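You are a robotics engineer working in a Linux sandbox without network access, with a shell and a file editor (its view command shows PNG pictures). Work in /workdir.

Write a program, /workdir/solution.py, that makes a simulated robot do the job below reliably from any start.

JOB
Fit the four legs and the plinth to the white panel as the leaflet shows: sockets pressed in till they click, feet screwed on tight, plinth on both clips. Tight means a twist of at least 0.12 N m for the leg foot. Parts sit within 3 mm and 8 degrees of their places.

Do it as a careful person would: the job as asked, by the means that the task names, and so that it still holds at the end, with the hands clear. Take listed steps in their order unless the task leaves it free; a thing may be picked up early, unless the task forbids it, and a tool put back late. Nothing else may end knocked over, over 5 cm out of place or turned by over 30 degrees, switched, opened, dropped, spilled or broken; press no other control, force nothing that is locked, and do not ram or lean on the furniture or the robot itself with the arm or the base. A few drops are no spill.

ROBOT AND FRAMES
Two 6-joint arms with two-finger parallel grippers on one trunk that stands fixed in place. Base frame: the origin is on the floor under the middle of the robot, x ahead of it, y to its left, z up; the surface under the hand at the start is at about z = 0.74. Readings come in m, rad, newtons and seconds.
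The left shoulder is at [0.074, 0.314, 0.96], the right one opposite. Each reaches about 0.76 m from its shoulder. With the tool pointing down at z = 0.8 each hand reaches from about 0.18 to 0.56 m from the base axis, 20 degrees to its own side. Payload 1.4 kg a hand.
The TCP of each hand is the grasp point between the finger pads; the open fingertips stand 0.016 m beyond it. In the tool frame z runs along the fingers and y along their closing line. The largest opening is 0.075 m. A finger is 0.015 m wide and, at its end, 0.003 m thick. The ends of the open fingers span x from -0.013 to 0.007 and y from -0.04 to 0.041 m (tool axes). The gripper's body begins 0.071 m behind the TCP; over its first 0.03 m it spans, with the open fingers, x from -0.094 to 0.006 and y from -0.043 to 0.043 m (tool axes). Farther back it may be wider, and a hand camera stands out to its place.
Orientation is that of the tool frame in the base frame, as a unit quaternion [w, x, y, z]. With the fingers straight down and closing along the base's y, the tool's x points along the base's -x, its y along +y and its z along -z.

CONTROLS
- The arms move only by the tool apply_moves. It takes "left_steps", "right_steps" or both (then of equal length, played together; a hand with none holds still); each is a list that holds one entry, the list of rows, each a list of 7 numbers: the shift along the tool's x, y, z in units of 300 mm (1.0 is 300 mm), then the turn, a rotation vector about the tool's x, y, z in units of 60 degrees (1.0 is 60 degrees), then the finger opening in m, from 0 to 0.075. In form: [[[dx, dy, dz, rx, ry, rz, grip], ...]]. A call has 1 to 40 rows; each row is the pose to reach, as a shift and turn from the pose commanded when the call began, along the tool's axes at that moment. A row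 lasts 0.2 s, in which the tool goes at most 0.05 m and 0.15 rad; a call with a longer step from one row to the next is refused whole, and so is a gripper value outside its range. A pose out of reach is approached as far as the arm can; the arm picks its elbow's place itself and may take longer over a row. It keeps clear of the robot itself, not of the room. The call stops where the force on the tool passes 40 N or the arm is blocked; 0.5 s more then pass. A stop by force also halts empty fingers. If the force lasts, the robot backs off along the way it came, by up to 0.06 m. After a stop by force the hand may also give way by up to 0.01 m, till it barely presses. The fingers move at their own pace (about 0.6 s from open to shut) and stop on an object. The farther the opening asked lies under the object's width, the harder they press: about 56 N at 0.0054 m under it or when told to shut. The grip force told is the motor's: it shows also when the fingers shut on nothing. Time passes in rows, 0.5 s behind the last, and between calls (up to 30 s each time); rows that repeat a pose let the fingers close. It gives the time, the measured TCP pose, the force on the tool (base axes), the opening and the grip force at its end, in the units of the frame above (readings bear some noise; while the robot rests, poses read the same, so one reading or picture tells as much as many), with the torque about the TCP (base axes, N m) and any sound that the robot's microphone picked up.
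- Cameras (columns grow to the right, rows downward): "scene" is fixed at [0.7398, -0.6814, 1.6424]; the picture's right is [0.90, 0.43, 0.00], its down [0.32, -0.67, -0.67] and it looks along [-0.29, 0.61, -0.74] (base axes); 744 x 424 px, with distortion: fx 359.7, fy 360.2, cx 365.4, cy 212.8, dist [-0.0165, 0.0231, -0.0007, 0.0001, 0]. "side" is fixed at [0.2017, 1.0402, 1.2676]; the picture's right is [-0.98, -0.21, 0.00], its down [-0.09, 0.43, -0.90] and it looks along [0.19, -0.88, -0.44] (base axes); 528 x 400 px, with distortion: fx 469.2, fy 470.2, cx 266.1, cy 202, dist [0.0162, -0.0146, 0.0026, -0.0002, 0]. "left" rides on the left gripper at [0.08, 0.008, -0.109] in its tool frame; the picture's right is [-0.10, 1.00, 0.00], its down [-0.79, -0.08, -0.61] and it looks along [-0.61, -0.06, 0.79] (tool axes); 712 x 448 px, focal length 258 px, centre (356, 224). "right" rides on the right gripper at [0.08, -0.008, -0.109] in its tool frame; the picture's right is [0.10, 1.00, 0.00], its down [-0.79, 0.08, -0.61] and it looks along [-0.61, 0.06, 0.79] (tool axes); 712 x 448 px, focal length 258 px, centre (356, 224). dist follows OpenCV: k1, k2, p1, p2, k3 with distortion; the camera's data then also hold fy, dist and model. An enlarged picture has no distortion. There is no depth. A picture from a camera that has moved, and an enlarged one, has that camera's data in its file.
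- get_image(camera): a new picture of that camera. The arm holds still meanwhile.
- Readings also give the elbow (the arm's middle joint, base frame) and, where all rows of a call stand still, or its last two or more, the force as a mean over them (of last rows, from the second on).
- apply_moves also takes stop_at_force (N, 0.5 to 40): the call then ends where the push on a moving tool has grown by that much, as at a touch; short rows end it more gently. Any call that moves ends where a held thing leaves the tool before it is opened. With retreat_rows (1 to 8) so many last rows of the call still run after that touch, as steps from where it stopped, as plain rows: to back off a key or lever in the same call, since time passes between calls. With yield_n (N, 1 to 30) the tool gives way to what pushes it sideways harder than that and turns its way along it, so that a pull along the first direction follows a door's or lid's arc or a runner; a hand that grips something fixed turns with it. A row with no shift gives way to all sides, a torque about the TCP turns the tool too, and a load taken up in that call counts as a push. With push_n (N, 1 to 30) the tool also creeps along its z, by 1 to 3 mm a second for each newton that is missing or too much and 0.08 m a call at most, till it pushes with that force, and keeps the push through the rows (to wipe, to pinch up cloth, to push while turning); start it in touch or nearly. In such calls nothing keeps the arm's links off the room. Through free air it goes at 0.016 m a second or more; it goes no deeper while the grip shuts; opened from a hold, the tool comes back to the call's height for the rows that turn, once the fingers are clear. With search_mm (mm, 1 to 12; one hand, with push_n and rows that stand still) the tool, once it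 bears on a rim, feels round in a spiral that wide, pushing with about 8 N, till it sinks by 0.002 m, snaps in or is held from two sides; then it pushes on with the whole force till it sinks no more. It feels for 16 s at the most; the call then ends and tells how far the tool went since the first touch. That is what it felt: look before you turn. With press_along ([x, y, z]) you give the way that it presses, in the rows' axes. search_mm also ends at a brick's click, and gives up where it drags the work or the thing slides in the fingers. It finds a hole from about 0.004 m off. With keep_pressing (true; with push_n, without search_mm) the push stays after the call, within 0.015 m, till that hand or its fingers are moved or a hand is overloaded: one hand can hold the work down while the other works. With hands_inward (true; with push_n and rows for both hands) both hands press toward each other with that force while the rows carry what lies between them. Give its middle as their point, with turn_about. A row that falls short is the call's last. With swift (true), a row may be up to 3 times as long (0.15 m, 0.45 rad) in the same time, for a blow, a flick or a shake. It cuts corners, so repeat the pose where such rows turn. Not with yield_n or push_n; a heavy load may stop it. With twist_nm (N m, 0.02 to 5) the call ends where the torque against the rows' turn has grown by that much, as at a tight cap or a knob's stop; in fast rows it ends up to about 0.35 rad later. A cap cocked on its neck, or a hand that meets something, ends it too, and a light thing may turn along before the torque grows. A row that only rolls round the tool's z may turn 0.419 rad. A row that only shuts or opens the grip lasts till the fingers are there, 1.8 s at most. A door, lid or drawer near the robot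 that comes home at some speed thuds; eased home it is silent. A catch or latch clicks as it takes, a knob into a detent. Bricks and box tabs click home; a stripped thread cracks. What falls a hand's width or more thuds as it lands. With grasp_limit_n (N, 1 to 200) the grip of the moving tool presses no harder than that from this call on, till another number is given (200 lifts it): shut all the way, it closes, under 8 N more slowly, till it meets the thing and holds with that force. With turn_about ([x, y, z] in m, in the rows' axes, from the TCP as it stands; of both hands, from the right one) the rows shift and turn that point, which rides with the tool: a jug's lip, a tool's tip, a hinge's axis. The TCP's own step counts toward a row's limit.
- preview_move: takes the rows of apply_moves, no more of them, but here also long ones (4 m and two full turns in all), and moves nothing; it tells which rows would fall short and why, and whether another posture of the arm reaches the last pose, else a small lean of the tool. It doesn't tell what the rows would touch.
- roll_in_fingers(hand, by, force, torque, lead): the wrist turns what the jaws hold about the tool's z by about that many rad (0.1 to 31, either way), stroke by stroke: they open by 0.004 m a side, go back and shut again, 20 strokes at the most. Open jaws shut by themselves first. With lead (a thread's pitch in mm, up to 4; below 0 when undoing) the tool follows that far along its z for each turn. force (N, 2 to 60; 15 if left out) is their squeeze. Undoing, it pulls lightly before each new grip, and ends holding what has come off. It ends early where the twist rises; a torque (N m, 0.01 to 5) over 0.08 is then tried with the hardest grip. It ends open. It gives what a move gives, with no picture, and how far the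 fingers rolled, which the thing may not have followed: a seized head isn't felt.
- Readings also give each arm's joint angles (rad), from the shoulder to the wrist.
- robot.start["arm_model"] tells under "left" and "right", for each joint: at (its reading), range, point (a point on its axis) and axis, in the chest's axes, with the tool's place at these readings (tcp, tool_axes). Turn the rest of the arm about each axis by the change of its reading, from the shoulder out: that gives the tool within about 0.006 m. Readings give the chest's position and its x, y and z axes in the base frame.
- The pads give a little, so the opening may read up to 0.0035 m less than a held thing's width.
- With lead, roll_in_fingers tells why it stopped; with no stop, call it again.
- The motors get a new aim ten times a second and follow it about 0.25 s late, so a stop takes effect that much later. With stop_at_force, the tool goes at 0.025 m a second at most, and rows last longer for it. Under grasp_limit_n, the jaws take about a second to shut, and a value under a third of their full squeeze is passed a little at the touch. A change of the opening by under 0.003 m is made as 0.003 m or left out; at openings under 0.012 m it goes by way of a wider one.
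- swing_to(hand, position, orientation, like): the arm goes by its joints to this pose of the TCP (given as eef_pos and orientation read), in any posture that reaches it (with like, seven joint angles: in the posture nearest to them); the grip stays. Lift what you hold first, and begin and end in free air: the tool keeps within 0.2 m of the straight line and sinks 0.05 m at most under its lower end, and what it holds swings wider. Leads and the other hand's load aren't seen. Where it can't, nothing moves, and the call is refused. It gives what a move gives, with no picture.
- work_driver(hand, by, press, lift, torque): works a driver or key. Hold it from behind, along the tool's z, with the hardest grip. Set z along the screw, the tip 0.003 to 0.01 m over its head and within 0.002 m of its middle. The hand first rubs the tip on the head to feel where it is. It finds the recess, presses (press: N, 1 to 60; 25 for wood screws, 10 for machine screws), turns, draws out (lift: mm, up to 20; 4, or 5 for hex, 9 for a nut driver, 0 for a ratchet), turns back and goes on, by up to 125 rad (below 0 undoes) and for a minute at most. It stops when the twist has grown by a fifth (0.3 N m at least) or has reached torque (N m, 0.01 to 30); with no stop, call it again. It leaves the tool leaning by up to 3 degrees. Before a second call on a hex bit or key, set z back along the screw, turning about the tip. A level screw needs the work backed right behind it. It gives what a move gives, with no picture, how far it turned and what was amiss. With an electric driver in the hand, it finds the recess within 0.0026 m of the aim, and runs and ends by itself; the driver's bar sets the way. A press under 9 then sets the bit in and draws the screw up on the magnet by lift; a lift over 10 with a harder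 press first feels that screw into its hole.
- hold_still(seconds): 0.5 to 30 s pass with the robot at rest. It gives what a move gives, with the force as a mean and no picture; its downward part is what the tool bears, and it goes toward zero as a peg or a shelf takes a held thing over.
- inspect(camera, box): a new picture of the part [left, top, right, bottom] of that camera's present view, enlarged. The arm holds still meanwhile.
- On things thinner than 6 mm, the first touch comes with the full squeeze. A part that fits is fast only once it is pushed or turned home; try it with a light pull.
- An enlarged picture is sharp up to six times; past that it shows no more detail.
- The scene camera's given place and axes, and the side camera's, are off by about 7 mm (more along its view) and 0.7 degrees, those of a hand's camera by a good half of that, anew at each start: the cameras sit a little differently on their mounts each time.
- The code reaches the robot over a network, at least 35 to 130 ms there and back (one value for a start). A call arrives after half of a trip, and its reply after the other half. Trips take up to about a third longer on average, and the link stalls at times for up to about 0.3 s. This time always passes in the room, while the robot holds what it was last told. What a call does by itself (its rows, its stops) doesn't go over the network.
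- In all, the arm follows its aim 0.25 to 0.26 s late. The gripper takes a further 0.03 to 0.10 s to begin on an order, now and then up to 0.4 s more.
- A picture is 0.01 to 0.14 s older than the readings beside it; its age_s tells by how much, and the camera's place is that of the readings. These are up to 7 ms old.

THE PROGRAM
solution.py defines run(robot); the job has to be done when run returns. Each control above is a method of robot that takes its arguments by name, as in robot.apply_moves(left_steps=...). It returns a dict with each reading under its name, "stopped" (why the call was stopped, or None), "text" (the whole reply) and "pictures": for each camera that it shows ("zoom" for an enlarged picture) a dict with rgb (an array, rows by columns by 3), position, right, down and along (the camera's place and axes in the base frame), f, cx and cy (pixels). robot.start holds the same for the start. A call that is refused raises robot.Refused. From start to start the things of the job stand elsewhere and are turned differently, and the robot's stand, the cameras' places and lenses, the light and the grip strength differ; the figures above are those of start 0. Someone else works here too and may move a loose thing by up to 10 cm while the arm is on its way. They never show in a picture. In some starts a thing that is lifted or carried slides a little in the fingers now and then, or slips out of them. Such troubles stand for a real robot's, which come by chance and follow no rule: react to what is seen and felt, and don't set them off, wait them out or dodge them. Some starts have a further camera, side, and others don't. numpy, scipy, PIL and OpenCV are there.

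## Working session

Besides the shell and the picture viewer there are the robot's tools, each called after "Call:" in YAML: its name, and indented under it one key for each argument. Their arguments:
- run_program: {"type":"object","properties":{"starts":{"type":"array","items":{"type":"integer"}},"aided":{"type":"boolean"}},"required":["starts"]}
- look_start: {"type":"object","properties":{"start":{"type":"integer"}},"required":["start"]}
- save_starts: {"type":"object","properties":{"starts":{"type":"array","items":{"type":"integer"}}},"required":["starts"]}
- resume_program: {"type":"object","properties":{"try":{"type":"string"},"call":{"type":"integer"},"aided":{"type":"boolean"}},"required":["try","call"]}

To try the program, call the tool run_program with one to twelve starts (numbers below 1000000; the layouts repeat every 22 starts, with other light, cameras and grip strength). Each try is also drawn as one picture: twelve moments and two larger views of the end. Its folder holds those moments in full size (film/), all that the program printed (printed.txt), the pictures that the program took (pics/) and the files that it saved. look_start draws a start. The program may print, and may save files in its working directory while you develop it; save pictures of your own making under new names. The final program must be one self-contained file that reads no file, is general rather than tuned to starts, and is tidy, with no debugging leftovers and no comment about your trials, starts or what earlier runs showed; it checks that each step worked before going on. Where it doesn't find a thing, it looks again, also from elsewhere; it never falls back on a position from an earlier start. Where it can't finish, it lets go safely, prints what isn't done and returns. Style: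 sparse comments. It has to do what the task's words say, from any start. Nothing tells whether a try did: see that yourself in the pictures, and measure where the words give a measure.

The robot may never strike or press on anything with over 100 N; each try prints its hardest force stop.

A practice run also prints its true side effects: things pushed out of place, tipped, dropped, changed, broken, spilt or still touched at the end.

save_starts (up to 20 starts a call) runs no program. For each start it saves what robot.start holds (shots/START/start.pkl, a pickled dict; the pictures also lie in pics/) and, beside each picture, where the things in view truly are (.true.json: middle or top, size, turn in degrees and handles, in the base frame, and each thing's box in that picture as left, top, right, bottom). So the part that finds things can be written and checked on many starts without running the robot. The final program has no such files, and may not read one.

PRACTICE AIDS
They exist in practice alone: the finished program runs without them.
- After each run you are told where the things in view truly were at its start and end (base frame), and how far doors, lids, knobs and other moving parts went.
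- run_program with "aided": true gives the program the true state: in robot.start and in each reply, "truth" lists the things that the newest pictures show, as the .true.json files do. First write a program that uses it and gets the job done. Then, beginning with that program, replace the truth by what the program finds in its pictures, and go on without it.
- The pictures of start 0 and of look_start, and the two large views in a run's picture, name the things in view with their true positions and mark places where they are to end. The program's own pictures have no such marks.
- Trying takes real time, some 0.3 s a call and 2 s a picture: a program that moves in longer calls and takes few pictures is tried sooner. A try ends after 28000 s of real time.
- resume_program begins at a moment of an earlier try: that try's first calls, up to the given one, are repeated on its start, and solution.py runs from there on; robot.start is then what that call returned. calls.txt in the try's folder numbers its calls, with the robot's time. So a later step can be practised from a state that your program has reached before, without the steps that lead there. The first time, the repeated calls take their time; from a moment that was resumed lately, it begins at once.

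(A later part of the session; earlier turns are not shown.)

```bash
cd /workdir; cat dev/p4_arm.py
```

```text
# ---------------------------------------------------------------- one arm

# For each joint: the lead that beats its friction, its play (rad), and the flex that the readings miss (rad per N m).
FRICTION = np.array([3, 13, 13, 8, 8, 7]) * 1e-3
PLAY = np.array([2.4, 1.2, 0.6, 0.3, 0.8, 0.7]) * 1e-3
FLEX = np.array([0, 1, 1.5, 6.5, 22, 0]) * 1e-3
# Spread of the other reading errors: joint zeros, shift of the tool, tilt of the shoulder, camera shift and turn.
READING_ERRORS = np.array([20, 20, 20, 60, 50, 50, 30, 30, 10, 6, 8, 4, 4, 4, 10, 10, 10]) * 1e-3
SHOULDER_TILT = -0.02
WIDEST, FULL_GRIP = 0.075, 200


def camera_pose(picture):
    axes = np.array([picture["right"], picture["down"], picture["along"]]).T
    return pose(picture["position"], Rotation.from_matrix(axes).as_matrix())


class Arm:
    """Moves one arm in true room coordinates and takes pictures with its camera."""

    def __init__(self, robot, side):
        self.robot, self.side, self.sign = robot, side, 1 if side == "left" else -1
        self.base = np.array([0.06, 0.3 * self.sign, 0.96])
        self.errors, self.sightings = np.zeros(len(READING_ERRORS)), []
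        self.q, self.way, self.aim, self.urge = None, np.zeros(6), None, np.zeros(6)
        self.lag = {1: FRICTION.copy(), -1: -FRICTION}
        self.held, self.hold, self.grip, self.limit = None, pose(), WIDEST, FULL_GRIP
        self.span, self.way_out, self.load, self.borne = 0.0, (), 0.0, np.zeros(6)
        self.note(robot.start)
        self.lens = robot.get_image(camera=side)["pictures"][side]
        camera, tool = camera_pose(self.lens), chain(self.base, self.q)[0]
        self.mount = pose([0.08, 0.008 * self.sign, -0.1095], (inv(tool) @ camera)[:3, :3])
        self.skew = (tool @ self.mount)[:3, 3] - camera[:3, 3]

    def note(self, reply):
        self.reply, self.width = reply, reply[self.side + "_gripper_width"]
        self.force, self.twist = np.array(reply[self.side + "_contact_force"]), reply[self.side + "_torque"][2]
        R = Rotation.from_quat(np.roll(reply[self.side + "_orientation"], -1)).as_matrix()
        q = np.delete(reply[self.side + "_joint angles"], 2) - np.array([0, 0, 1, 1, 1, 0]) * np.pi / 2
        self.arrive(q * [-self.sign, 1, 1, 1, self.sign, self.sign], pose(reply[self.side + "_eef_pos"], R), 0.4, 0.8)

    def arrive(self, q, T, q_spread, turn_spread):
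        """Takes note of the joint angles that best agree with q and the tool pose T (spreads in mrad)."""
        tool, places, axes = chain(self.base, q)
        weights = q_spread / np.repeat([0.1, turn_spread], 3)
        J = weights[:, None] * jacobian(tool, places, axes)
        q = q + np.linalg.solve(J.T @ J + np.eye(6), J.T @ (weights * gap(tool, T)))
        if self.q is not None:
            self.way = np.clip(self.way + (q - self.q) / PLAY, -1, 1)
        self.q = q

    # The true hand differs from the readings; a few pictures of the panel tell how.

    def shoulder(self, errors):
        return pose(self.base, turn([errors[9], errors[10] + SHOULDER_TILT, 0]))

    def misread(self, q, errors):
        """What the readings q miss: by zeros and flex, and by the shift of the tool, which grows as the elbow straightens."""
        frames = chain(0 * Z, q)
        J = jacobian(*frames)
        shift = np.broadcast_to(np.r_[errors[6:9], 0, 0, 0], q.shape)[..., None]
        shift = J.swapaxes(-1, -2) @ np.linalg.solve(J @ J.swapaxes(-1, -2) + 1e-4 * np.eye(6), shift)
        return errors[:6] + FLEX * own_weight(*frames), shift[..., 0]

    def frames(self, q, errors=None):
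        """The true tool poses, joint places and joint axes."""
        errors = self.errors if errors is None else errors
        (T, places, axes), shoulder = chain(0 * Z, q + sum(self.misread(q, errors))), self.shoulder(errors)
        return shoulder @ T, apply(shoulder, places), axes @ shoulder[:3, :3].T

    def truly(self, q, errors=None):
        return self.frames(q, errors)[0]

    def joints(self, T):
        """The readings at which the tool truly is at the poses T; NaN out of reach."""
        every = joints_for(0 * Z, inv(self.shoulder(self.errors)) @ T).reshape(-1, 6)
        near = slack(every) > -0.4
        q = goal = every[near]
        for _ in range(3):
            plain, shift = self.misread(q, self.errors)
            wanted, k = (goal - plain)[:, 2] - STRAIGHT, shift[:, 2] * (q[:, 2] - STRAIGHT)
            bend = (wanted + np.sqrt(np.maximum(wanted ** 2 - 4 * k, 0))) / 2
            q = goal - plain - shift + np.outer(shift[:, 2] - k / np.maximum(bend, 0.05), FOLDING)
        every[near], every[~near] = np.where((wanted ** 2 > 4 * k)[:, None], q, np.nan), np.nan
        return every.reshape(T.shape[:-2] + (6,))

    def bend(self, q):
        """How far the elbow is from the end of the arm's true reach."""
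        bend, shift = q[..., 2] - STRAIGHT, self.errors[6] * np.cos(q[..., 0]) + self.errors[7] * np.sin(q[..., 0])
        return bend - abs(shift) / 0.129 / np.maximum(bend, 0.05)

    def true_mount(self, errors=None):
        errors = self.errors if errors is None else errors
        return nudged(self.mount, errors[11:14], errors[14:17])

    @property
    def links(self):
        """The joint angles with the play of the gears and the flex under the load."""
        return self.q - PLAY * self.way - FLEX * self.borne / (FLEX + 1 / STIFFNESS)

    @property
    def T(self):
        return self.truly(self.links)

    def calibrate(self, panel, movable):
        """Fits the reading errors to the sightings of the panel, and its place too if it is movable."""
        q, seen, root = (np.array(v) for v in zip(*self.sightings))
        # Straight ahead of the shoulder and near the table, the tool's place is read about right.
        ahead = pose(self.base + [0.24, 0, -0.16], DOWN)
        q = np.vstack([q, joints_for(self.base, ahead)])

        def placed(x):
            return nudged(panel.T, x[-3:] * [1, 1, 0], Z * x[-1]) if movable else panel.T

        def misses(x):
            errors = x[:-3] * READING_ERRORS
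            T, P = self.truly(q, errors), placed(x)
            found = T[:-1] @ self.true_mount(errors) @ seen
            miss = np.c_[found[:, :3, 3] - P[:3, 3], turn_of(found[:, :3, :3] @ P[:3, :3].T)]
            miss = (root @ miss[..., None]).ravel()
            return np.r_[miss / (1 + miss ** 2 / 9) ** 0.25, x, (T[-1] - ahead)[:3, 3] / (2 * MM)]

        x = least_squares(misses, np.r_[self.errors / READING_ERRORS, 0, 0, 0], method="lm").x
        self.errors, panel.T = x[:-3] * READING_ERRORS, placed(x)

    # Pictures.

    def own_bodies(self, T):
        return [Body("hand", T, fingers(self.width, 1.5)), Body("hand", T, HOUSING)]

    def look(self, points=None):
        """A picture from the hand, enlarged round the points if some are given."""
        if points is None:
            picture = self.robot.get_image(camera=self.side)["pictures"][self.side]
        else:
            whole = View(self.lens, self.T @ self.true_mount())
            pixels = whole.project(points)[0]
            low, high = np.clip([pixels.min(0), pixels.max(0)], 0, whole.size)
            half = whole.size * np.clip(((high - low) / whole.size).max(), 1 / 6, 1) / 2
            middle = np.clip((low + high) / 2, half, whole.size - half)
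            frame = [int(round(v)) for v in (*(middle - half), *(middle + half))]
            picture = self.robot.inspect(camera=self.side, box=frame)["pictures"]["zoom"]
        self.arrive(self.q, nudged(camera_pose(picture), self.skew) @ inv(self.mount), 2, 0.2)
        view = View(picture, self.T @ self.true_mount(), self.own_bodies(self.T))
        view.q, view.width = self.links, self.width
        return view

    # Motion.

    def call(self, name, **arguments):
        try:
            self.note(getattr(self.robot, name)(**arguments))
        except self.robot.Refused as refusal:
            raise Refusal(f"{name} was refused: {refusal}") from None
        stopped = self.reply["stopped"] or ("fell short" if " short" in self.reply["text"] else "")
        if stopped:
            self.aim = None
        if "left the tool" in stopped:
            self.held, self.load, self.borne = None, 0.0, np.zeros(6)
            raise Slipped("a part slipped out of the fingers")
        return stopped

    def take_aim(self):
        """Commands an absolute pose, so that the rows that follow start from a known one."""
        aim = self.q + self.borne if self.aim is None else self.aim
        T = chain(self.base, aim)[0]
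        with contextlib.suppress(Refusal):
            self.call("swing_to", hand=self.side, position=T[:3, 3].tolist(), like=self.reply[self.side + "_joint angles"],
                      orientation=np.roll(Rotation.from_matrix(T[:3, :3]).as_quat(), 1).tolist())
        self.aim = aim

    def command(self, aims, grip=None, **options):
        """Sends one row for each set of joint angles; tells why the arm stopped early, if it did."""
        if self.aim is None:
            self.take_aim()
        self.grip = self.grip if grip is None else grip
        aims = np.array(aims)
        for step in np.diff([self.aim, *aims], axis=0):
            self.urge = np.where(abs(step) > 0.0005, np.sign(step), self.urge)
        while len(aims):
            steps = inv(chain(self.base, self.aim)[0]) @ chain(self.base, aims[:40])[0]
            turns = turn_of(steps)
            n = max(1, int(np.cumprod(norm(turns) < 1.5).sum()))
            rows = np.c_[steps[:n, :3, 3] / 0.3, turns[:n] / (60 * DEG), np.full(n, self.grip)]
            stopped = self.call("apply_moves", **{self.side + "_steps": [rows.tolist()]}, **options)
            if stopped:
                return stopped
            self.aim, aims = aims[n - 1], aims[n:]
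        return ""

    def paced(self, path, speed):
        """Rows along a path of joint angles that start and end gently."""
        path = np.array(path)
        dense = np.vstack([np.linspace(a, b, 12, endpoint=False) for a, b in zip(path, path[1:])] + [path[-1:]])
        T = chain(self.base, dense)[0]
        shifts = norm(np.diff(T[:, :3, 3], axis=0))
        turns = norm(turn_of(T[1:, :3, :3] @ T[:-1, :3, :3].transpose(0, 2, 1)))
        length = np.r_[0, np.cumsum(np.maximum(shifts / 0.042, turns / 0.125) / speed + 1e-9)]
        n = int(np.ceil(length[-1] + 0.8)) if length[-1] > 0.5 else 1
        strides = np.r_[0.6, np.ones(n - 2), 0.6] if n > 1 else np.ones(1)
        at = np.cumsum(strides) / strides.sum() * length[-1]
        return np.array([np.interp(at, length, joint) for joint in dense.T]).T

    def friction(self, way):
        """How far the command leads joints that move this way."""
        return np.where(way > 0, self.lag[1], self.lag[-1]) + 0.1 * abs(self.borne) * way

    def follow(self, path, speed=1.0, grip=None, push=None):
        """Leads the joints along a path, with the command far enough ahead to beat their friction.

        With push, the tip pushes with that force on the way, and eases off at the end.
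        """
        if self.aim is None:
            self.take_aim()
        start, stuck, way = self.q, self.links, self.way
        aims, lead = [self.aim], self.aim - stuck - PLAY * way - self.borne
        for q in self.paced([stuck, *path], speed * 0.9):
            moves = abs(q - stuck) > 0.002
            way, stuck = np.where(moves, np.sign(q - stuck), way), np.where(moves, q, stuck)
            lead = np.where(moves, self.friction(way), lead)
            aim = stuck + PLAY * way + lead
            aims.append(aim + self.strain(q, 0 * Z if push is None else push))
        self.borne = self.strain(stuck, 0 * Z)
        if push is not None:
            aims.append(aim + self.borne)
        self.send(aims[1:], grip)
        if not self.load and not (self.held and self.held.fitted):
            for sign, lag in self.lag.items():
                lag += ((way == sign) & (sign * (self.q - start) > 0.05)) * 0.2 * np.clip(
                    self.aim - self.q - lag, -0.008, 0.008)

    def split(self, aims):
        """Rows from the present command through the aims, short enough to be accepted."""
        rows = []
        for a, b in zip([self.aim, *aims], aims):
            step = gap(*chain(self.base, [a, b])[0])
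            rows += list(np.linspace(a, b, int(max(norm(step[:3]) / 0.047, norm(step[3:]) / 0.135)) + 2)[1:])
        return rows

    def send(self, aims, grip=None):
        if stopped := self.command(self.split(aims), grip):
            raise Trouble(f"the {self.side} arm was stopped: {stopped}")

    def line(self, T, start=None):
        """Joint angles along the straight way to T."""
        start = self.T if start is None else start
        n = int(norm(gap(start, T) * np.repeat([1, 0.2], 3)) / 0.02) + 1
        return self.joints(np.array([between(start, T, (i + 1) / n) for i in range(n)]))

    def glide(self, T, speed=0.5, push=None):
        path = self.line(T)
        if slack(path).min() < -0.06:
            raise Trouble("a pose is out of reach")
        self.follow(path, speed, push=push)

    def inch(self, step):
        """Moves the joints by small steps; for those that turn back, the command first crosses most of the friction."""
        if self.aim is None:
            self.take_aim()
        way = np.sign(step) * (abs(step) > 0.0012)
        across = np.where(way == self.urge, 0.05, 0.7) * (self.friction(way) - self.friction(-way))
        self.send(np.linspace(self.aim, self.aim + step * abs(way) + across + PLAY * (way - self.way) * abs(way), 3)[1:])

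    def correct(self, T, within, tries=3):
        """Takes out what friction has left of the way to T, till the miss along each of its axes is within bounds."""
        for _ in range(tries):
            miss, step = gap(self.T, T), self.joints(T) - self.links
            log("  correct", (miss * 1e3).round(1), (step * 1e3).round(1))
            if (abs(miss[:3] @ T[:3, :3]) < within).all() and norm(miss[3:]) < 8 * np.max(within) or not abs(step).max() < 0.15:
                break
            self.inch(step)

    def work_fingers(self, grip, limit=FULL_GRIP):
        if self.aim is None:
            self.take_aim()
        options, self.limit = {} if limit == self.limit else {"grasp_limit_n": limit}, limit
        self.command([self.aim] * 2, grip, **options)

    # Fine work with the end of the held part.

    @property
    def tip(self):
        return (self.T @ self.hold)[:3, 3]

    def rates(self, q=None):
        """How the tip shifts and turns with each joint."""
        T, places, axes = self.frames(self.q if q is None else q)
        return jacobian(T @ self.hold, places, axes)

    def strain(self, q, force):
        """How far the command must lead each joint to carry the load and push with the force."""
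        J = self.rates(q)[:3]
        return force @ J / STIFFNESS + self.load * J[2] * (FLEX + 1 / STIFFNESS)

    def weigh(self):
        """Corrects the load by how far the joints hang behind their command."""
        rate = self.rates()[2] / STIFFNESS
        behind = self.aim - self.q - self.friction(self.urge)
        self.load = np.clip(rate @ behind / (rate @ rate), 2, 10)
        self.borne = self.strain(self.q, 0 * Z)
        log("weigh %.2f" % self.load, ((behind - rate * self.load) * 1e3).round(1), self.urge)

    def unload(self):
        """Hands the load over to what the part stands on."""
        borne, self.load, self.borne = self.borne, 0.0, np.zeros(6)
        self.send(np.linspace(self.aim, self.aim - borne, 5)[1:])

    def trim(self, T, axes=()):
        """Turns the joints whose steps are the finest, till the shoulder alone would lower the tip onto T.

        The held part is also set straight about the given axes of T.
        """
        rows = block_diag(np.eye(3), 0.1 * T[:3, list(axes)].T)
        free = [1, 3, 4, 0, 5][:len(rows)]
        for _ in range(7):
            J, miss, step = rows @ self.rates(), rows @ gap(self.T @ self.hold, T), np.zeros(6)
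            left = miss - J[:, 1] * miss[2] / J[2, 1]
            log("trim", left * 1e3, miss[2] * 1e3)
            if norm(left) < (0.5 + 0.15 * len(axes)) * MM:
                break
            step[free] = np.linalg.solve(J[:, free], miss)
            self.inch(np.clip(step, -0.05, 0.05) * (np.arange(6) != 1))

    def lower(self, level, pushes=0):
        """Brings the tip to the level by the shoulder alone; each of the pushes adds about a newton if it stays short."""
        shoulder = np.eye(6)[1] / self.rates()[2, 1]
        self.follow([self.links + shoulder * (level - self.tip[2])], 0.2)
        for _ in range(pushes):
            if self.tip[2] > level + 0.003:
                self.inch(-0.003 * shoulder)

    def bear(self, T, force, rows=3):
        """Commands the held part to T, and so much farther that its tip pushes with the force; tells of a stop."""
        if self.aim is None:
            self.take_aim()
        goal = self.joints(T @ inv(self.hold))
        lead = self.strain(self.q, force)
        step = goal - self.links + lead - self.strain(self.q, 0 * Z)
        aim = goal + PLAY * self.way + lead + (abs(step) > 0.002) * self.friction(np.sign(step)) * [1, 1, 1, 0.5, 0.5, 0.5]
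        if slack(aim) < -0.15:
            raise Trouble("the arm can't press there")
        self.borne = self.strain(self.q, 0 * Z)
        return self.command(self.split(np.linspace(self.aim, aim, rows + 1)[1:]))

    def ease(self):
        """Stops pushing."""
        if self.aim is not None:
            self.command(self.split(np.linspace(self.aim, self.links + PLAY * self.way + self.borne, 4)[1:]))

    def heard(self, sound):
        return any(line.startswith("heard") and sound in line for line in self.reply["text"].splitlines())
```

```bash
cd /workdir; sed -n 1,330p dev/p9_steps.py
```

```text
# ---------------------------------------------------------------- the steps

# The palm meets the tube's top before a clip is quite down, so the clip is let go a little higher.
HOVER, CLIP_DROP = 0.06, 0.02
# How a part enters: its slant in degrees, how far its seat gives way, and the depth that shows it is in (mm).
ENTRIES = {"socket": (8, 0, 3.5), "tube": (5, 0, 3.5), "clip": (-6, 8, 4.2), "foot": (0, 0, 3.5)}
# Offsets (mm, toward the arm and across) at which a part is tried, in three rounds.
TRIES = [[(0, 0), (0, 1.5), (0, -1.5)], [(0, 0), (2, 0), (-2, 0)], [(0, 3), (0, -3), (2, 2), (2, -2), (-2, 2), (-2, -2)]]
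THREAD_TURNS = 4.0
# With this grip the turning fingers slip on the foot before its thread is at risk; both hands must feel TIGHT.
TURNING_GRIP, TIGHT = 12, 0.2
PLINTH_WEIGHT = 5.2
# Heights of the plinth over the panel: where its rails meet the clips, and where it is brought up to them.
ON_CLIPS, OVER_CLIPS, STAND_OFF = 0.025, 0.034, 0.018
SIDE_STANDS = [(55, 20, 0.24), (80, 20, 0.24)]
PLINTH_STANDS = [(65, 30, 0.32), (40, 30, 0.33), (15, 35, 0.35)]


class Job(Bench):
    """The steps of the leaflet."""

    def __init__(self, robot):
        super().__init__(robot)
        self.done = set()

    # Getting a part into its seat.

    def sight_seat(self, arm, kind, hole, anew):
        """Measures the place where the held part has to enter, and the part anew if asked; gives that place."""
        under = SEATS[kind][0]
        support = self.panel if under == "panel" else self.legs[hole][under]
        local = np.r_[hole, 0] * MM if under == "panel" else support.points[:, 2].max() * Z
        mouth = Body("mouth", support.T @ pose(local), [Round(-30, 0, 25, BLACK)])
        view = self.check_hold(arm, mouth) if anew else None
        arm.held.T = arm.T @ arm.hold
        for body in {"panel": [support], "socket": [support, self.panel], "tube": [support]}[under]:
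            view = arm.look() if body is self.panel else view or self.close_up(arm, arm.held, mouth)
            view.hidden.append(arm.held)
            seen, others = Body(body.kind, body.T), [other for other in self.near(body) if other is not arm.held]
            spreads = {"panel": [4, 4, 1, 0.3, 0.3, 1], "socket": [4, 4, 1, 0.5, 0.5, 1], "tube": [5, 5, 1, 2, 2, 1]}
            found, count, _ = refine(seen, [view], hinged(seen, mouth.T, spreads[body.kind]), others,
                                     (8, 5, 3, 1.5, 1, 0.7), step=2 * MM)
            log("seat", body.kind, "%.2f" % found, count, (gap(mouth.T, seen.T @ inv(body.T) @ mouth.T) * 1e3).round(1))
            view.hidden.pop()
            show(view, [seen, arm.held], others, "seat")
            if found > 0.4 and count > 25:
                place = apply(seen.T @ inv(body.T), mouth.T[:3, 3])
                if body is self.panel:
                    self.shift_panel(seen.T)
                else:
                    body.T = seen.T
                return place
        if not anew or under == "socket":
            return mouth.T[:3, 3]
        raise Trouble(f"the place for the {kind} is not to be seen")

    def enter(self, arm, mouth, R, aside):
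        """Tries to get the held part's end into or over the mouth. It is slanted so that its low edge dips, and drawn to the wall."""
        slant, play, depth = ENTRIES[arm.held.kind]
        inward = unit((arm.base - mouth) * [1, 1, 0])
        across, arc = np.cross(Z, inward), arm.rates()[:3, 1]
        target = mouth + (aside[0] - 2 * (slant != 0)) * MM * inward + aside[1] * MM * across
        slanted = turn(across * slant * DEG) @ R
        arm.glide(pose(target + 0.007 * arc / arc[2], slanted) @ inv(arm.hold), 0.2)
        arm.trim(pose(target))
        arm.lower(mouth[2] - 0.006)
        log("  poke", ((arm.tip - mouth) @ np.c_[inward, across, Z] * 1e3).round(1))
        for drag in (0.7, 1.4, 2.1, 2.8, 3.5, 4, 4, 4.5, 5) if slant else (0, 0):
            gone = (arm.tip - target) @ inward
            if arm.tip[2] < mouth[2] - depth * MM or gone > 0.007 + 1.5 * play * MM:
                break
            at = target + max(gone, min(gone + 0.003, play * MM)) * inward
            arm.bear(pose([*at[:2], arm.tip[2] - 0.002], slanted), drag * inward - 2.5 * Z)
            log("  drag", ((arm.tip - mouth) @ np.c_[inward, across, Z] * 1e3).round(1), arm.force)
        if arm.tip[2] < mouth[2] - depth * MM:
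            if arm.held.kind == "socket":
                return True
            for _ in range(3):
                at = arm.tip + (mouth - arm.tip) * (play > 0) / 2
                arm.bear(pose([*at[:2], arm.tip[2] - 0.004], R), -1.5 * Z)
                log("  sink", ((arm.tip - mouth) @ np.c_[inward, across, Z] * 1e3).round(1), arm.force)
                if arm.tip[2] < mouth[2] - 0.008:
                    return True
        arm.ease()
        arm.glide(nudged(arm.T, (mouth[2] + 0.01 - arm.tip[2]) * Z), 0.2)
        return False

    def insert(self, kind, hole, span=0):
        """Fetches a part and gets its end into or onto its seat; gives the arm and the part's pose when home."""
        short = CLIP_DROP * (kind == "clip")
        slide = SEATS[kind][2] * MM - short
        rises = (slide / 2, slide + 0.01, slide + HOVER)
        end = self.options(kind, self.home(kind, hole, short), rises, reserve=0.3)
        arm = self.fetch(kind, ndimage.minimum_filter1d(end, 2 * span + 1, mode="wrap").max(2))
        for tries in TRIES:
            home = self.turned(arm, [self.home(kind, hole, short)], rises, span)
            self.tried[1:] = [(arm, home @ inv(arm.hold))]
            self.travel(arm, arm.joints(nudged(home, (slide + HOVER) * Z) @ inv(arm.hold)))
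            mouth, R = self.sight_seat(arm, kind, hole, True), home[:3, :3]
            arm.glide(pose(mouth + 0.014 * Z, R) @ inv(arm.hold), 0.3)
            if kind != "foot":
                mouth = self.sight_seat(arm, kind, hole, False)
            for aside in tries:
                if self.enter(arm, mouth, R, aside):
                    arm.held.T, arm.held.fitted, self.legs[hole][kind] = self.home(kind, hole), True, arm.held
                    return arm, pose([*(mouth if kind == "clip" else arm.tip)[:2], mouth[2] - slide], R)
        raise Trouble(f"the {kind} doesn't go in")

    def regrip(self, part, home):
        """Takes hold of a part that is in its seat, so that it can be brought home; gives the arm and that pose."""
        rating = np.minimum(*(self.options(part.kind, T, (), part) for T in (part.T, home)))
        if not np.isfinite(rating.max()):
            raise Trouble(f"the {part.kind} can't be gripped again")
        side, k, heading = np.unravel_index(rating.argmax(), rating.shape)
        arm, (tools, widths) = self.arms[side], grasps(part.kind)
        self.park(self.other(arm))
        self.take(arm, part, tools[k, heading], widths[k])
        return arm, pose([*arm.tip[:2], home[2, 3]], (home @ tools[k, heading] @ arm.hold)[:3, :3])

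    def begin(self, kind, hole, span=0):
        if kind in self.legs[hole]:
            return self.regrip(self.legs[hole][kind], self.home(kind, hole))
        return self.insert(kind, hole, span)

    def finish(self, arm, hole, over=0.0):
        """Lets go of the part and sees that it stands in its place, or so far over it."""
        part = arm.held
        arm.ease()
        self.let_go(arm)
        part.T = home = self.home(part.kind, hole, over)
        try:
            self.relook(arm, part)
        except Lost:
            self.measure(arm, part, SIDE_STANDS, [3, 3, 6, 2, 2, 5])
        if part.T[2, 3] - home[2, 3] > 0.004:
            raise Trouble(f"the {part.kind} stands too high")

    def holds_fast(self, arm):
        """Tries the held part with a light pull."""
        arm.ease()
        T = arm.T @ arm.hold
        arm.bear(nudged(T, 0.004 * Z), 2.5 * Z)
        log("  pull", (arm.tip - T[:3, 3]) * 1e3)
        return arm.tip[2] < T[2, 3] + 0.004

    def fit_socket(self, hole):
        again = "socket" in self.legs[hole]
        arm, home = self.begin("socket", hole)
        for force in (4, 9, 14, 18, 21, 24, 26, 28, 30, 33, 36):
            stopped = arm.bear(pose([*home[:2, 3], arm.tip[2] - MM], home[:3, :3]), -force * Z)
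            log("  press", force, ((arm.tip - home[:3, 3]) * 1e3).round(1), arm.force)
            if stopped or arm.heard("snap"):
                break
        if not arm.heard("snap") and not (again and self.holds_fast(arm)):
            raise Trouble("the socket didn't click")
        arm.bear(home, -2 * Z)
        self.finish(arm, hole)

    def slide_home(self, arm, home, force):
        arm.glide(nudged(home, 0.002 * Z) @ inv(arm.hold), 0.22)
        log("  slid", ((arm.tip - home[:3, 3]) * 1e3).round(1), arm.force)
        for push in (force, 2 * force, 3 * force):
            arm.bear(pose([*home[:2, 3], min(arm.tip[2], home[2, 3] + 0.004) - MM], home[:3, :3]), -push * Z)
            log("  press", ((arm.tip - home[:3, 3]) * 1e3).round(1), arm.force)
            if arm.tip[2] < home[2, 3] + MM:
                break

    def fit_tube(self, hole):
        arm, home = self.begin("tube", hole)
        self.slide_home(arm, home, 6)
        self.finish(arm, hole)

    def fit_clip(self, hole):
        arm, home = self.begin("clip", hole)
        self.slide_home(arm, home, 2)
        self.finish(arm, hole)
        self.align_clip(hole)

    def sight_clip(self, arm, hole):
        """How far the clip's tab is turned away from the plinth's place."""
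        clip = self.legs[hole]["clip"]
        clip.T = pose(self.home("clip", hole)[:3, 3], turn(Z * turn_of(clip.T)[2]))
        self.measure(arm, clip, SIDE_STANDS, [1, 1, 1.5, 1, 1, 15])
        log("clip off", gap(self.home("clip", hole), clip.T)[5] / DEG)
        return abs(gap(self.home("clip", hole), clip.T)[5])

    def align_clip(self, hole):
        clip, looker = self.legs[hole]["clip"], self.arms[hole[1] < 0]
        for allowed in (2, 2, 2.5, 6):
            self.park(self.other(looker))
            off = self.sight_clip(looker, hole)
            if off < allowed * DEG or off < 6 * DEG and not np.isfinite(self.options("clip", clip.T, (), clip).max()):
                return
            arm, home = self.regrip(clip, self.home("clip", hole))
            arm.glide(nudged(home, 0.002 * Z) @ inv(arm.hold), 0.2)
            self.finish(arm, hole)
        raise Trouble("the clip doesn't point at the plinth's place")

    # Screwing.

    def swing(self, arm, frame, start, end, push=None):
        """Leads the hand round the frame's axis from one heading to another."""
        headings = np.linspace(start, end, int(abs(end - start) / 8) + 2)[1:]
        path = arm.joints(np.array([frame @ pose(R=turn(Z * heading * DEG)) for heading in headings]) @ inv(arm.hold))
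        arm.follow(path, 1.0 if push is None else 0.9, push=push)

    def take_foot(self, arm, hole, tool, heading, approach, limit=FULL_GRIP):
        """Grips the foot on its tube; gives the frame to turn it about."""
        foot = self.legs[hole]["foot"]
        self.take(arm, foot, pose(R=turn(Z * heading * DEG)) @ tool, 0.051, approach, limit)
        arm.hold = inv(tool)
        return pose(foot.T[:3, 3], self.panel.T[:3, :3])

    def plan_run_in(self, hole):
        """The hand and grasp that turn the foot best, and the headings between which they do."""
        tools, bodies = self.home("foot", hole) @ FOOT_TURNS, self.bodies(*self.legs[hole].values()) + FIXTURES
        rating = np.array([ratings(arm, tools, 0.051, bodies, (THREAD,), 0.25) for arm in self.arms])
        spans = range(2, 9)
        rating = np.array([ndimage.minimum_filter1d(rating, 2 * span + 1, mode="wrap") + 0.8 * np.log(span) for span in spans])
        if not np.isfinite(rating.max()):
            raise Trouble("no hand finds room to turn the foot")
        span, side, row, heading = np.unravel_index(rating.argmax(), rating.shape)
        log("run in", self.arms[side].side, "tilt", 8 * row, "span", 20 * spans[span], "%.2f" % rating.max())
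        return self.arms[side], FOOT_TURNS[row, 0], 10 * (heading + spans[span]), 10 * (heading - spans[span])

    def fit_foot(self, hole):
        """Sets a foot into its tube and runs it in; the push keeps the tube from turning along."""
        if "foot" not in self.legs[hole]:
            arm, home = self.insert("foot", hole, 2)
            arm.glide(nudged(home, THREAD * Z) @ inv(arm.hold), 0.2)
            self.swing(arm, nudged(home, THREAD * Z), 0, -20, -6 * Z)
            log("  rests", ((arm.tip - home[:3, 3]) * 1e3).round(1), arm.force)
            self.finish(arm, hole, THREAD)
        arm, tool, start, end = self.plan_run_in(hole)
        self.park(self.other(arm))
        frame, floor = self.take_foot(arm, hole, tool, start, APPROACH), self.home("foot", hole)[2, 3]
        strokes = int(np.ceil(THREAD_TURNS * 360 / (start - end)))
        end, top = start - THREAD_TURNS * 360 / strokes, frame[2, 3]
        for done in range(strokes):
            if done:
                arm.work_fingers(0.067)
                self.swing(arm, frame, end, start)
                arm.work_fingers(0.0)
            if abs(arm.width - 0.05) > 0.004:
                raise Lost("the fingers missed the foot")
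            frame[2, 3] = max(top - THREAD * (done + 1) / strokes, floor)
            self.swing(arm, frame, start, end, -9 * Z)
            log("  stroke", ((arm.tip - frame[:3, 3]) * 1e3).round(1), arm.force, arm.twist, arm.width)
        self.let_go(arm)
        self.legs[hole]["foot"].T = self.home("foot", hole)

    def plan_tightening(self, hole):
        """The hand that holds the tube and its grasp; the grasp of the other hand and its middle heading."""
        leg, best = self.legs[hole], (-np.inf,)
        holds, turns = self.home("tube", hole) @ TUBE_HOLDS, self.home("foot", hole) @ FOOT_TURNS
        for holder in self.arms:
            turner = self.other(holder)
            first = ratings(holder, holds, 0.034, self.bodies(leg["tube"]) + FIXTURES, (), 0.2, FROM_THE_SIDE)
            first -= self.doubts(holder, holds)
            for at in zip(*np.unravel_index(np.argsort(-first, None)[:25], first.shape)):
                if first[at] > best[0] - 0.5:
                    bodies = self.bodies(*leg.values()) + FIXTURES + as_obstacle(holder, holder.joints(holds[at]), 0.04)
                    second = ratings(turner, turns, 0.051, bodies, (), 0.2, FROM_THE_SIDE) - self.doubts(turner, turns)
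                    second = ndimage.minimum_filter1d(second, 5, mode="wrap")
                    row, heading = np.unravel_index(second.argmax(), second.shape)
                    value = min(first[at], second.max()) + 0.1 * (first[at] + second.max())
                    if value > best[0]:
                        best = value, holder, TUBE_HOLDS[at], FOOT_TURNS[row, 0], 10 * heading
        if not np.isfinite(best[0]):
            raise Trouble("the hands find no room to tighten the foot")
        log("tightening", best[1].side, "%.2f" % best[0], "holder tilt %.0f" % (np.arccos(-best[2][2, 2]) / DEG), "turner tilt %.0f" % (np.arccos(-best[3][2, 2]) / DEG))
        return best[1:]

    def settle(self, hole):
        for kind in {"tube", "foot"} & set(self.legs[hole]):
            self.legs[hole][kind].T = self.home(kind, hole)

    def tighten(self, hole):
        """One hand holds the tube and feels the twist, while the other turns the foot till its fingers slip."""
        self.settle(hole)
        holder, hold, tool, middle = self.plan_tightening(hole)
        turner = self.other(holder)
        self.park(turner)
        self.take(holder, self.legs[hole]["tube"], hold, 0.034, FROM_THE_SIDE)
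        frame = self.take_foot(turner, hole, tool, middle + 20, FROM_THE_SIDE, TURNING_GRIP)
        holder.note(turner.reply)
        unloaded, felt, grip = holder.twist, [], TURNING_GRIP
        while len(felt) < 50:
            self.swing(turner, frame, middle + 20, middle - 20)
            holder.note(turner.reply)
            felt.append(min(unloaded - holder.twist, turner.twist))
            log("  twist %.2f %.2f" % (unloaded - holder.twist, turner.twist), grip, turner.reply[turner.side + "_finger_force"], ((turner.tip - frame[:3, 3]) * 1e3).round(1))
            if len(felt) > 1 and min(felt[-2:]) > TIGHT:
                break
            if len(felt) > 1 and TIGHT / 3 < felt[-1] < TIGHT:
                grip = min(grip + 2, 2 * TURNING_GRIP)
            turner.work_fingers(0.067, grip)
            self.swing(turner, frame, middle - 20, middle + 20)
            turner.work_fingers(0.0, grip)
        else:
            raise Trouble("the foot doesn't get tight")
        for arm in (turner, holder):
            self.let_go(arm)
            self.park(arm)
        self.settle(hole)

    # The plinth.

    def plinth_ways(self, panel):
        """Ratings by arm and grasp for bringing the plinth onto its clips, with the panel at this pose."""
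        tools, widths = grasps("plinth")
        change, home = panel @ inv(self.panel.T), self.home("plinth")
        bodies = FIXTURES + [Body(part.kind, change @ part.T) for part in self.fitted() if part.kind != "plinth"]
        poses = np.array([change @ home @ T @ tools for T in (pose(), pose([STAND_OFF, 0, OVER_CLIPS]))])
        return np.array([np.min([ratings(arm, T, widths, bodies, (), 0.2, FROM_THE_SIDE) for T in poses], 0)
                         for arm in self.arms])[..., 0]

    def drawn(self, hole, pull):
        """Where the panel slides to when the leg in this hole is drawn so far."""
        T = self.panel.T
        for _ in range(8):
            lever = T[:3, :3] @ np.r_[hole, 0] * MM
            w = np.cross(lever, pull / 8) / (0.16 ** 2 + lever @ lever)
            T = nudged(T, pull / 8 - np.cross(w, lever), w)
        return T

    def plan_draw(self, start):
        """The hand, leg, grasp and pull that bring the plinth's place into better reach; None if there is no gain."""
```

```bash
cd /workdir; sed -n 330,620p dev/p9_steps.py
```

```text
        """The hand, leg, grasp and pull that bring the plinth's place into better reach; None if there is no gain."""
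        around = [body for body in self.things if not body.fitted and body is not self.panel] + FIXTURES

        def worth(T):
            moved = gap(self.table, T)
            excess = max(norm(moved[:3]) / 0.041, norm(moved[3:]) / (20 * DEG), 1) - 1
            room = clearance(apply(T, self.panel.points)[None], 0.0, around, 0.012, False)[0]
            reach = (self.plinth_ways(T) + np.minimum(start, 0)).max() if excess < 0.1 else -np.inf
            return reach + 30 * room - 9 * (room < 0.002) - 4 * excess

        best, plan = worth(self.panel.T) + 0.4, None
        pulls = square_grid(np.arange(-70, 21, 10), np.arange(-40, 46, 5)).reshape(-1, 3) * MM
        for hole, pull in itertools.product(NEAR, pulls):
            T, tube = self.drawn(hole, pull), self.legs[hole]["tube"]
            value = worth(T) - 3 * norm(pull)
            if value > best:
                tools, bodies = tube.T @ TUBE_HOLDS, self.bodies(tube) + FIXTURES
                ends = (tools, bodies), (T @ inv(self.panel.T) @ tools, around)
                rating = np.array([np.min([ratings(arm, at, 0.034, near, (), 0.2, FROM_THE_SIDE) for at, near in ends], 0)
                                   - self.doubts(arm, tools) - 20 * TUBE_HOLDS[..., 2, 3] for arm in self.arms])
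                if np.isfinite(rating.max()):
                    side, *at = np.unravel_index(rating.argmax(), rating.shape)
                    best, plan = value, (self.arms[side], hole, TUBE_HOLDS[tuple(at)], pull)
        log("draw", "%.2f -> %.2f" % (worth(self.panel.T), best), plan and (plan[0].side, plan[1], plan[3], gap(self.table, self.drawn(plan[1], plan[3]))))
        return plan

    def draw_panel(self, arm, hole, tool, pull):
        """Slides the panel a little by one of its legs."""
        self.park(self.other(arm))
        self.take(arm, self.legs[hole]["tube"], tool, 0.034, FROM_THE_SIDE)
        start, goal = arm.tip, self.drawn(hole, pull) @ inv(self.panel.T) @ arm.T
        for force in np.arange(1.5, 10, 0.7):
            arm.glide(goal, 0.2, force * unit(pull) - Z)
            log("  drawn", force, (arm.tip - start) * 1e3, arm.force)
            if (arm.tip - start - pull) @ unit(pull) > -0.005:
                break
        self.shift_panel(self.drawn(hole, (arm.tip - start) * [1, 1, 0]))
        arm.ease()
        self.let_go(arm)
        self.settle(hole)
        views = [self.view(arm, self.panel.T[:3, 3], aside, 18, 0.4) for aside in (-35, 0, 35)]
        self.find_panel([view for view in views if view])

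    def carry(self, arm, goal):
        """Carries the plinth upright to the goal, by way of a place beside it if the straight way is too close."""
        start, bodies, best = arm.T @ arm.hold, self.around(arm), (-np.inf,)
        for out, aside in itertools.product((0, 0.02, 0.04), (0, -0.05, -0.1, -0.15)):
            via = goal @ pose([out, -aside * arm.sign, 0.006]) @ inv(arm.hold)
            path = np.vstack([arm.line(via), arm.line(goal @ inv(arm.hold), via)])
            if slack(path).min() > 0:
                room = min(clearance(carried(arm, path, arm.held, arm.hold), 0.0, bodies).min(),
                           clearance(*arm_cloud(arm, path, arm.width), bodies).min())
                best = max(best, (min(room, 0.015) - 0.01 * (out - aside), path), key=lambda way: way[0])
        log("carry", best[0])
        if best[0] < 0.002:
            raise Trouble("the plinth finds no free way")
        arm.follow(best[1], 0.35)

    def hang(self, arm, T):
        """Brings the plinth to T in free air."""
        for _ in range(3):
            arm.glide(T @ inv(arm.hold), 0.15)
            miss = gap(T, arm.T @ arm.hold)
            log("hang", (miss * 1e3).round(1))
            if norm(miss[:3]) < 0.003 and abs(miss[5]) < 0.012:
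                break
            arm.weigh()

    def sight_plinth(self, arm, plinth):
        """Measures the plinth with the other hand's camera; gives how far it is off its place, in the panel's axes."""
        if arm.held:
            plinth.T = arm.T @ arm.hold
        self.measure(self.other(arm), plinth, PLINTH_STANDS, [6, 6, 5, 3, 2, 2])
        arm.hold = inv(arm.T) @ plinth.T
        log("plinth off", self.plinth_off(plinth.T)[:3] * 1e3, self.plinth_off(plinth.T)[3:] / DEG)
        return self.plinth_off(plinth.T)

    def plinth_off(self, T):
        return gap(pose(), inv(self.home("plinth")) @ T)

    def on_clips(self, T):
        return (abs(self.plinth_off(T)[[0, 1, 2, 5]]) < [0.0045, 0.009, ON_CLIPS - 0.007, 2.5 * DEG]).all()

    def plinth_starts(self):
        """The plinth, and the ratings by arm and grasp for lifting it."""
        if not self.loose("plinth"):
            raise Lost("the plinth is not to be seen")
        plinth = self.loose("plinth")[0]
        return plinth, self.options("plinth", plinth.T, (0.06,), plinth)[..., 0]

    def make_room(self):
        """Draws the panel nearer if the plinth's place is out of reach, and sees that the clips still stand right."""
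        for _ in range(3):
            plan = self.plan_draw(self.plinth_starts()[1])
            if plan is None:
                break
            self.draw_panel(*plan)
        for hole in FAR:
            self.align_clip(hole)

    def take_plinth(self):
        (plinth, start), end = self.plinth_starts(), self.plinth_ways(self.panel.T)
        if norm(self.plinth_off(plinth.T)[:3]) < 0.03:
            start = end
        rating = np.minimum(start, end) + 0.1 * (start + end)
        if not np.isfinite(rating.max()):
            raise Trouble("the plinth can't be brought to its place")
        side, k = np.unravel_index(rating.argmax(), rating.shape)
        arm, (tools, widths) = self.arms[side], grasps("plinth")
        log("plinth grasp", arm.side, k, start[side, k], end[side, k])
        self.park(self.other(arm))
        self.take(arm, plinth, tools[k, 0], widths[k], FROM_THE_SIDE if start is end else APPROACH)
        arm.load, arm.way_out = PLINTH_WEIGHT, FROM_THE_SIDE
        return arm

    def slide_on(self, arm, aside):
        """Tries to lower the plinth's rails over both clips."""
        home = self.home("plinth")
        tabs = [apply(inv(home) @ self.legs[hole]["clip"].T, 0.029 * X)[1] for hole in FAR]
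        target, arc = apply(home, [-0.001, np.mean(tabs) + aside * MM, ON_CLIPS]), arm.rates()[:, 1]
        self.hang(arm, pose(target + 0.009 * arc / arc[2] + 0.003 * home[:3, 0], home[:3, :3]))
        arm.trim(target)
        log("  trimmed", (apply(inv(home), arm.tip) * 1e3).round(1), gap(home, arm.T @ arm.hold)[3:] / DEG)
        arm.lower(target[2] - 0.012)
        log("  lowered", (apply(inv(home), arm.tip) * 1e3).round(1), arm.force)
        if arm.tip[2] > target[2] - 0.007:
            arm.bear(nudged(arm.T @ arm.hold, -0.006 * Z), -1.5 * Z)
            log("  borne", (apply(inv(home), arm.tip) * 1e3).round(1), arm.force)
        if arm.tip[2] < target[2] - 0.007:
            self.sight_plinth(arm, arm.held)
            if self.on_clips(arm.held.T):
                return True
        arm.ease()
        arm.lower(target[2] + 0.009)
        return False

    def engage(self, arm):
        """Lifts the plinth and brings it down on the clips."""
        T, hover = arm.T, self.home("plinth") @ pose([STAND_OFF, 0, OVER_CLIPS])
        level = max(arm.tip[2] + 0.03, TABLE + 0.065) - arm.tip[2]
        for rise in (0.75 * level, level):
            arm.glide(nudged(T, rise * Z), 0.15)
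            arm.weigh()
        self.carry(arm, hover)
        arm.weigh()
        for again, offsets in enumerate(((0, 1.8, -1.8), (0, -1, 1), (0, 3, -3))):
            self.hang(arm, hover)
            if again:
                for hole in FAR:
                    self.sight_clip(self.other(arm), hole)
            self.sight_plinth(arm, arm.held)
            checkpoint(self, arm.robot, "hover")
            if any(self.slide_on(arm, aside) for aside in offsets):
                return
        raise Trouble("the plinth doesn't go onto the clips")

    def stand(self, arm, T):
        """Sets the held plinth down at T and edges it into place."""
        arm.glide(nudged(T, 0.004 * Z) @ inv(arm.hold), 0.1)
        push = -2.0 * Z
        for _ in range(8):
            arm.bear(T, push)
            miss = (T[:3, 3] - arm.tip) * [1, 1, 0]
            log("  stand", (apply(inv(T), arm.tip) * 1e3).round(1), push)
            if norm(miss) < 0.9 * MM:
                break
            push = push + np.clip(200 * miss, -0.6, 0.6)
        arm.load = 0.0
        arm.ease()
        log("  stood", (apply(inv(T), arm.tip) * 1e3).round(1))

    def fit_plinth(self, _=None):
        plinth = self.plinth_starts()[0]
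        if norm(self.plinth_off(plinth.T)[:3]) > 0.03:
            self.make_room()
            checkpoint(self, self.arms[0].robot, "drawn")
        for allowed in (1.9, 2.2, 2.6):
            arm = self.take_plinth()
            if not self.on_clips(self.sight_at_rest(arm)):
                self.engage(arm)
            self.stand(arm, self.home("plinth"))
            self.let_go(arm)
            off = self.sight_plinth(arm, plinth)
            if norm(off[:2]) + max(off[2] - 0.002, 0) < allowed * MM and abs(off[3:]).max() < 3 * DEG:
                return
        raise Trouble("the plinth doesn't stand in its place")

    def sight_at_rest(self, arm):
        """The pose of the plinth just taken, measured if it stands near its place."""
        if norm(self.plinth_off(arm.held.T)[:3]) < 0.03:
            self.sight_plinth(arm, arm.held)
        return arm.held.T

    # The whole job.

    def open_steps(self):
        """The steps still to do, in the leaflet's order; one whose part has gone is open again."""
        steps = [(name, hole) for name, _, holes in STEPS for hole in holes]
        self.done -= {(name, hole) for name, kind, holes in STEPS for hole in holes if hole and kind not in self.legs[hole]}
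        return [step for step in steps if step not in self.done]

    def free(self, arm):
        """Empties the hand without dropping anything."""
        part = arm.held
        if part and part.kind == "plinth":
            self.stand(arm, self.plinth_refuge(arm.T @ arm.hold))
        elif part and not part.fitted:
            part.T = arm.T @ arm.hold
            return self.set_down(arm, *self.stopovers(part))
        elif part:
            arm.ease()
        self.let_go(arm)

    def plinth_refuge(self, T):
        """Where the plinth, now held at T, can be stood: on its clips, in front of them, or where it came from."""
        if self.on_clips(T):
            return self.home("plinth")
        if norm(self.plinth_off(T)[:2]) < 0.04:
            return self.home("plinth") @ pose(0.014 * X)
        return next(body.T for body in self.things if body.kind == "rest")

    def withdraw(self):
        for arm in self.arms:
            self.free(arm)
        for arm in self.arms:
            self.park(arm)

    def give_up(self, arm):
        """Lowers whatever the hand still holds till it rests on something, and lets go."""
        while arm.held and not arm.held.fitted and arm.tip[2] > TABLE:
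            level = arm.tip[2]
            arm.glide(nudged(arm.T, -0.015 * Z), 0.2)
            if arm.tip[2] > level - 0.006:
                break
        self.let_go(arm)
        self.park(arm)


STEPS = [("fit_socket", "socket", HOLES), ("fit_tube", "tube", HOLES), ("fit_clip", "clip", FAR),
         ("fit_foot", "foot", HOLES), ("tighten", "foot", HOLES), ("fit_plinth", "plinth", [None])]
FAULTS = (Trouble, ArithmeticError, ValueError, LookupError, cv2.error)


def describe(name, hole):
    place = f" ({'far' if hole in FAR else 'near'} {'left' if hole[1] > 0 else 'right'} leg)" if hole else ""
    return name.replace("_", " ") + place


def work(job, unsure=True):
    failures = collections.Counter()
    while steps := job.open_steps():
        name, hole = step = steps[0]
        try:
            if unsure:
                job.withdraw()
                job.take_stock()
                unsure = False
                checkpoint(job, job.arms[0].robot, "stock")
                continue
            log("#####", name, hole, "t%.0f" % job.arms[0].reply["clock"], "t%.0f" % job.arms[1].reply["clock"])
            job.tried = []
            getattr(job, name)(hole)
            job.done.add(step)
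            checkpoint(job, job.arms[0].robot, name)
        except FAULTS as fault:
            print(f"{describe(*step)}: {fault}")
            log("!!!!!", traceback.format_exc()[-900:] if not isinstance(fault, Trouble) else fault)
            snapshot(job)
            job.failed += job.tried
            job.tried, unsure = [], True
            failures[step] += 1
            if failures[step] > MOST_FAILURES:
                break
    for clear in (job.withdraw, *(functools.partial(job.give_up, arm) for arm in job.arms)):
        try:
            clear()
        except FAULTS as fault:
            print(f"clearing the hands: {fault}")
    left = [describe(*step) for step in job.open_steps()]
    print("Not done: " + ", ".join(left) if left else "All steps are done.")


MOST_FAILURES = 6


def run(robot):
    work(Job(robot))
```

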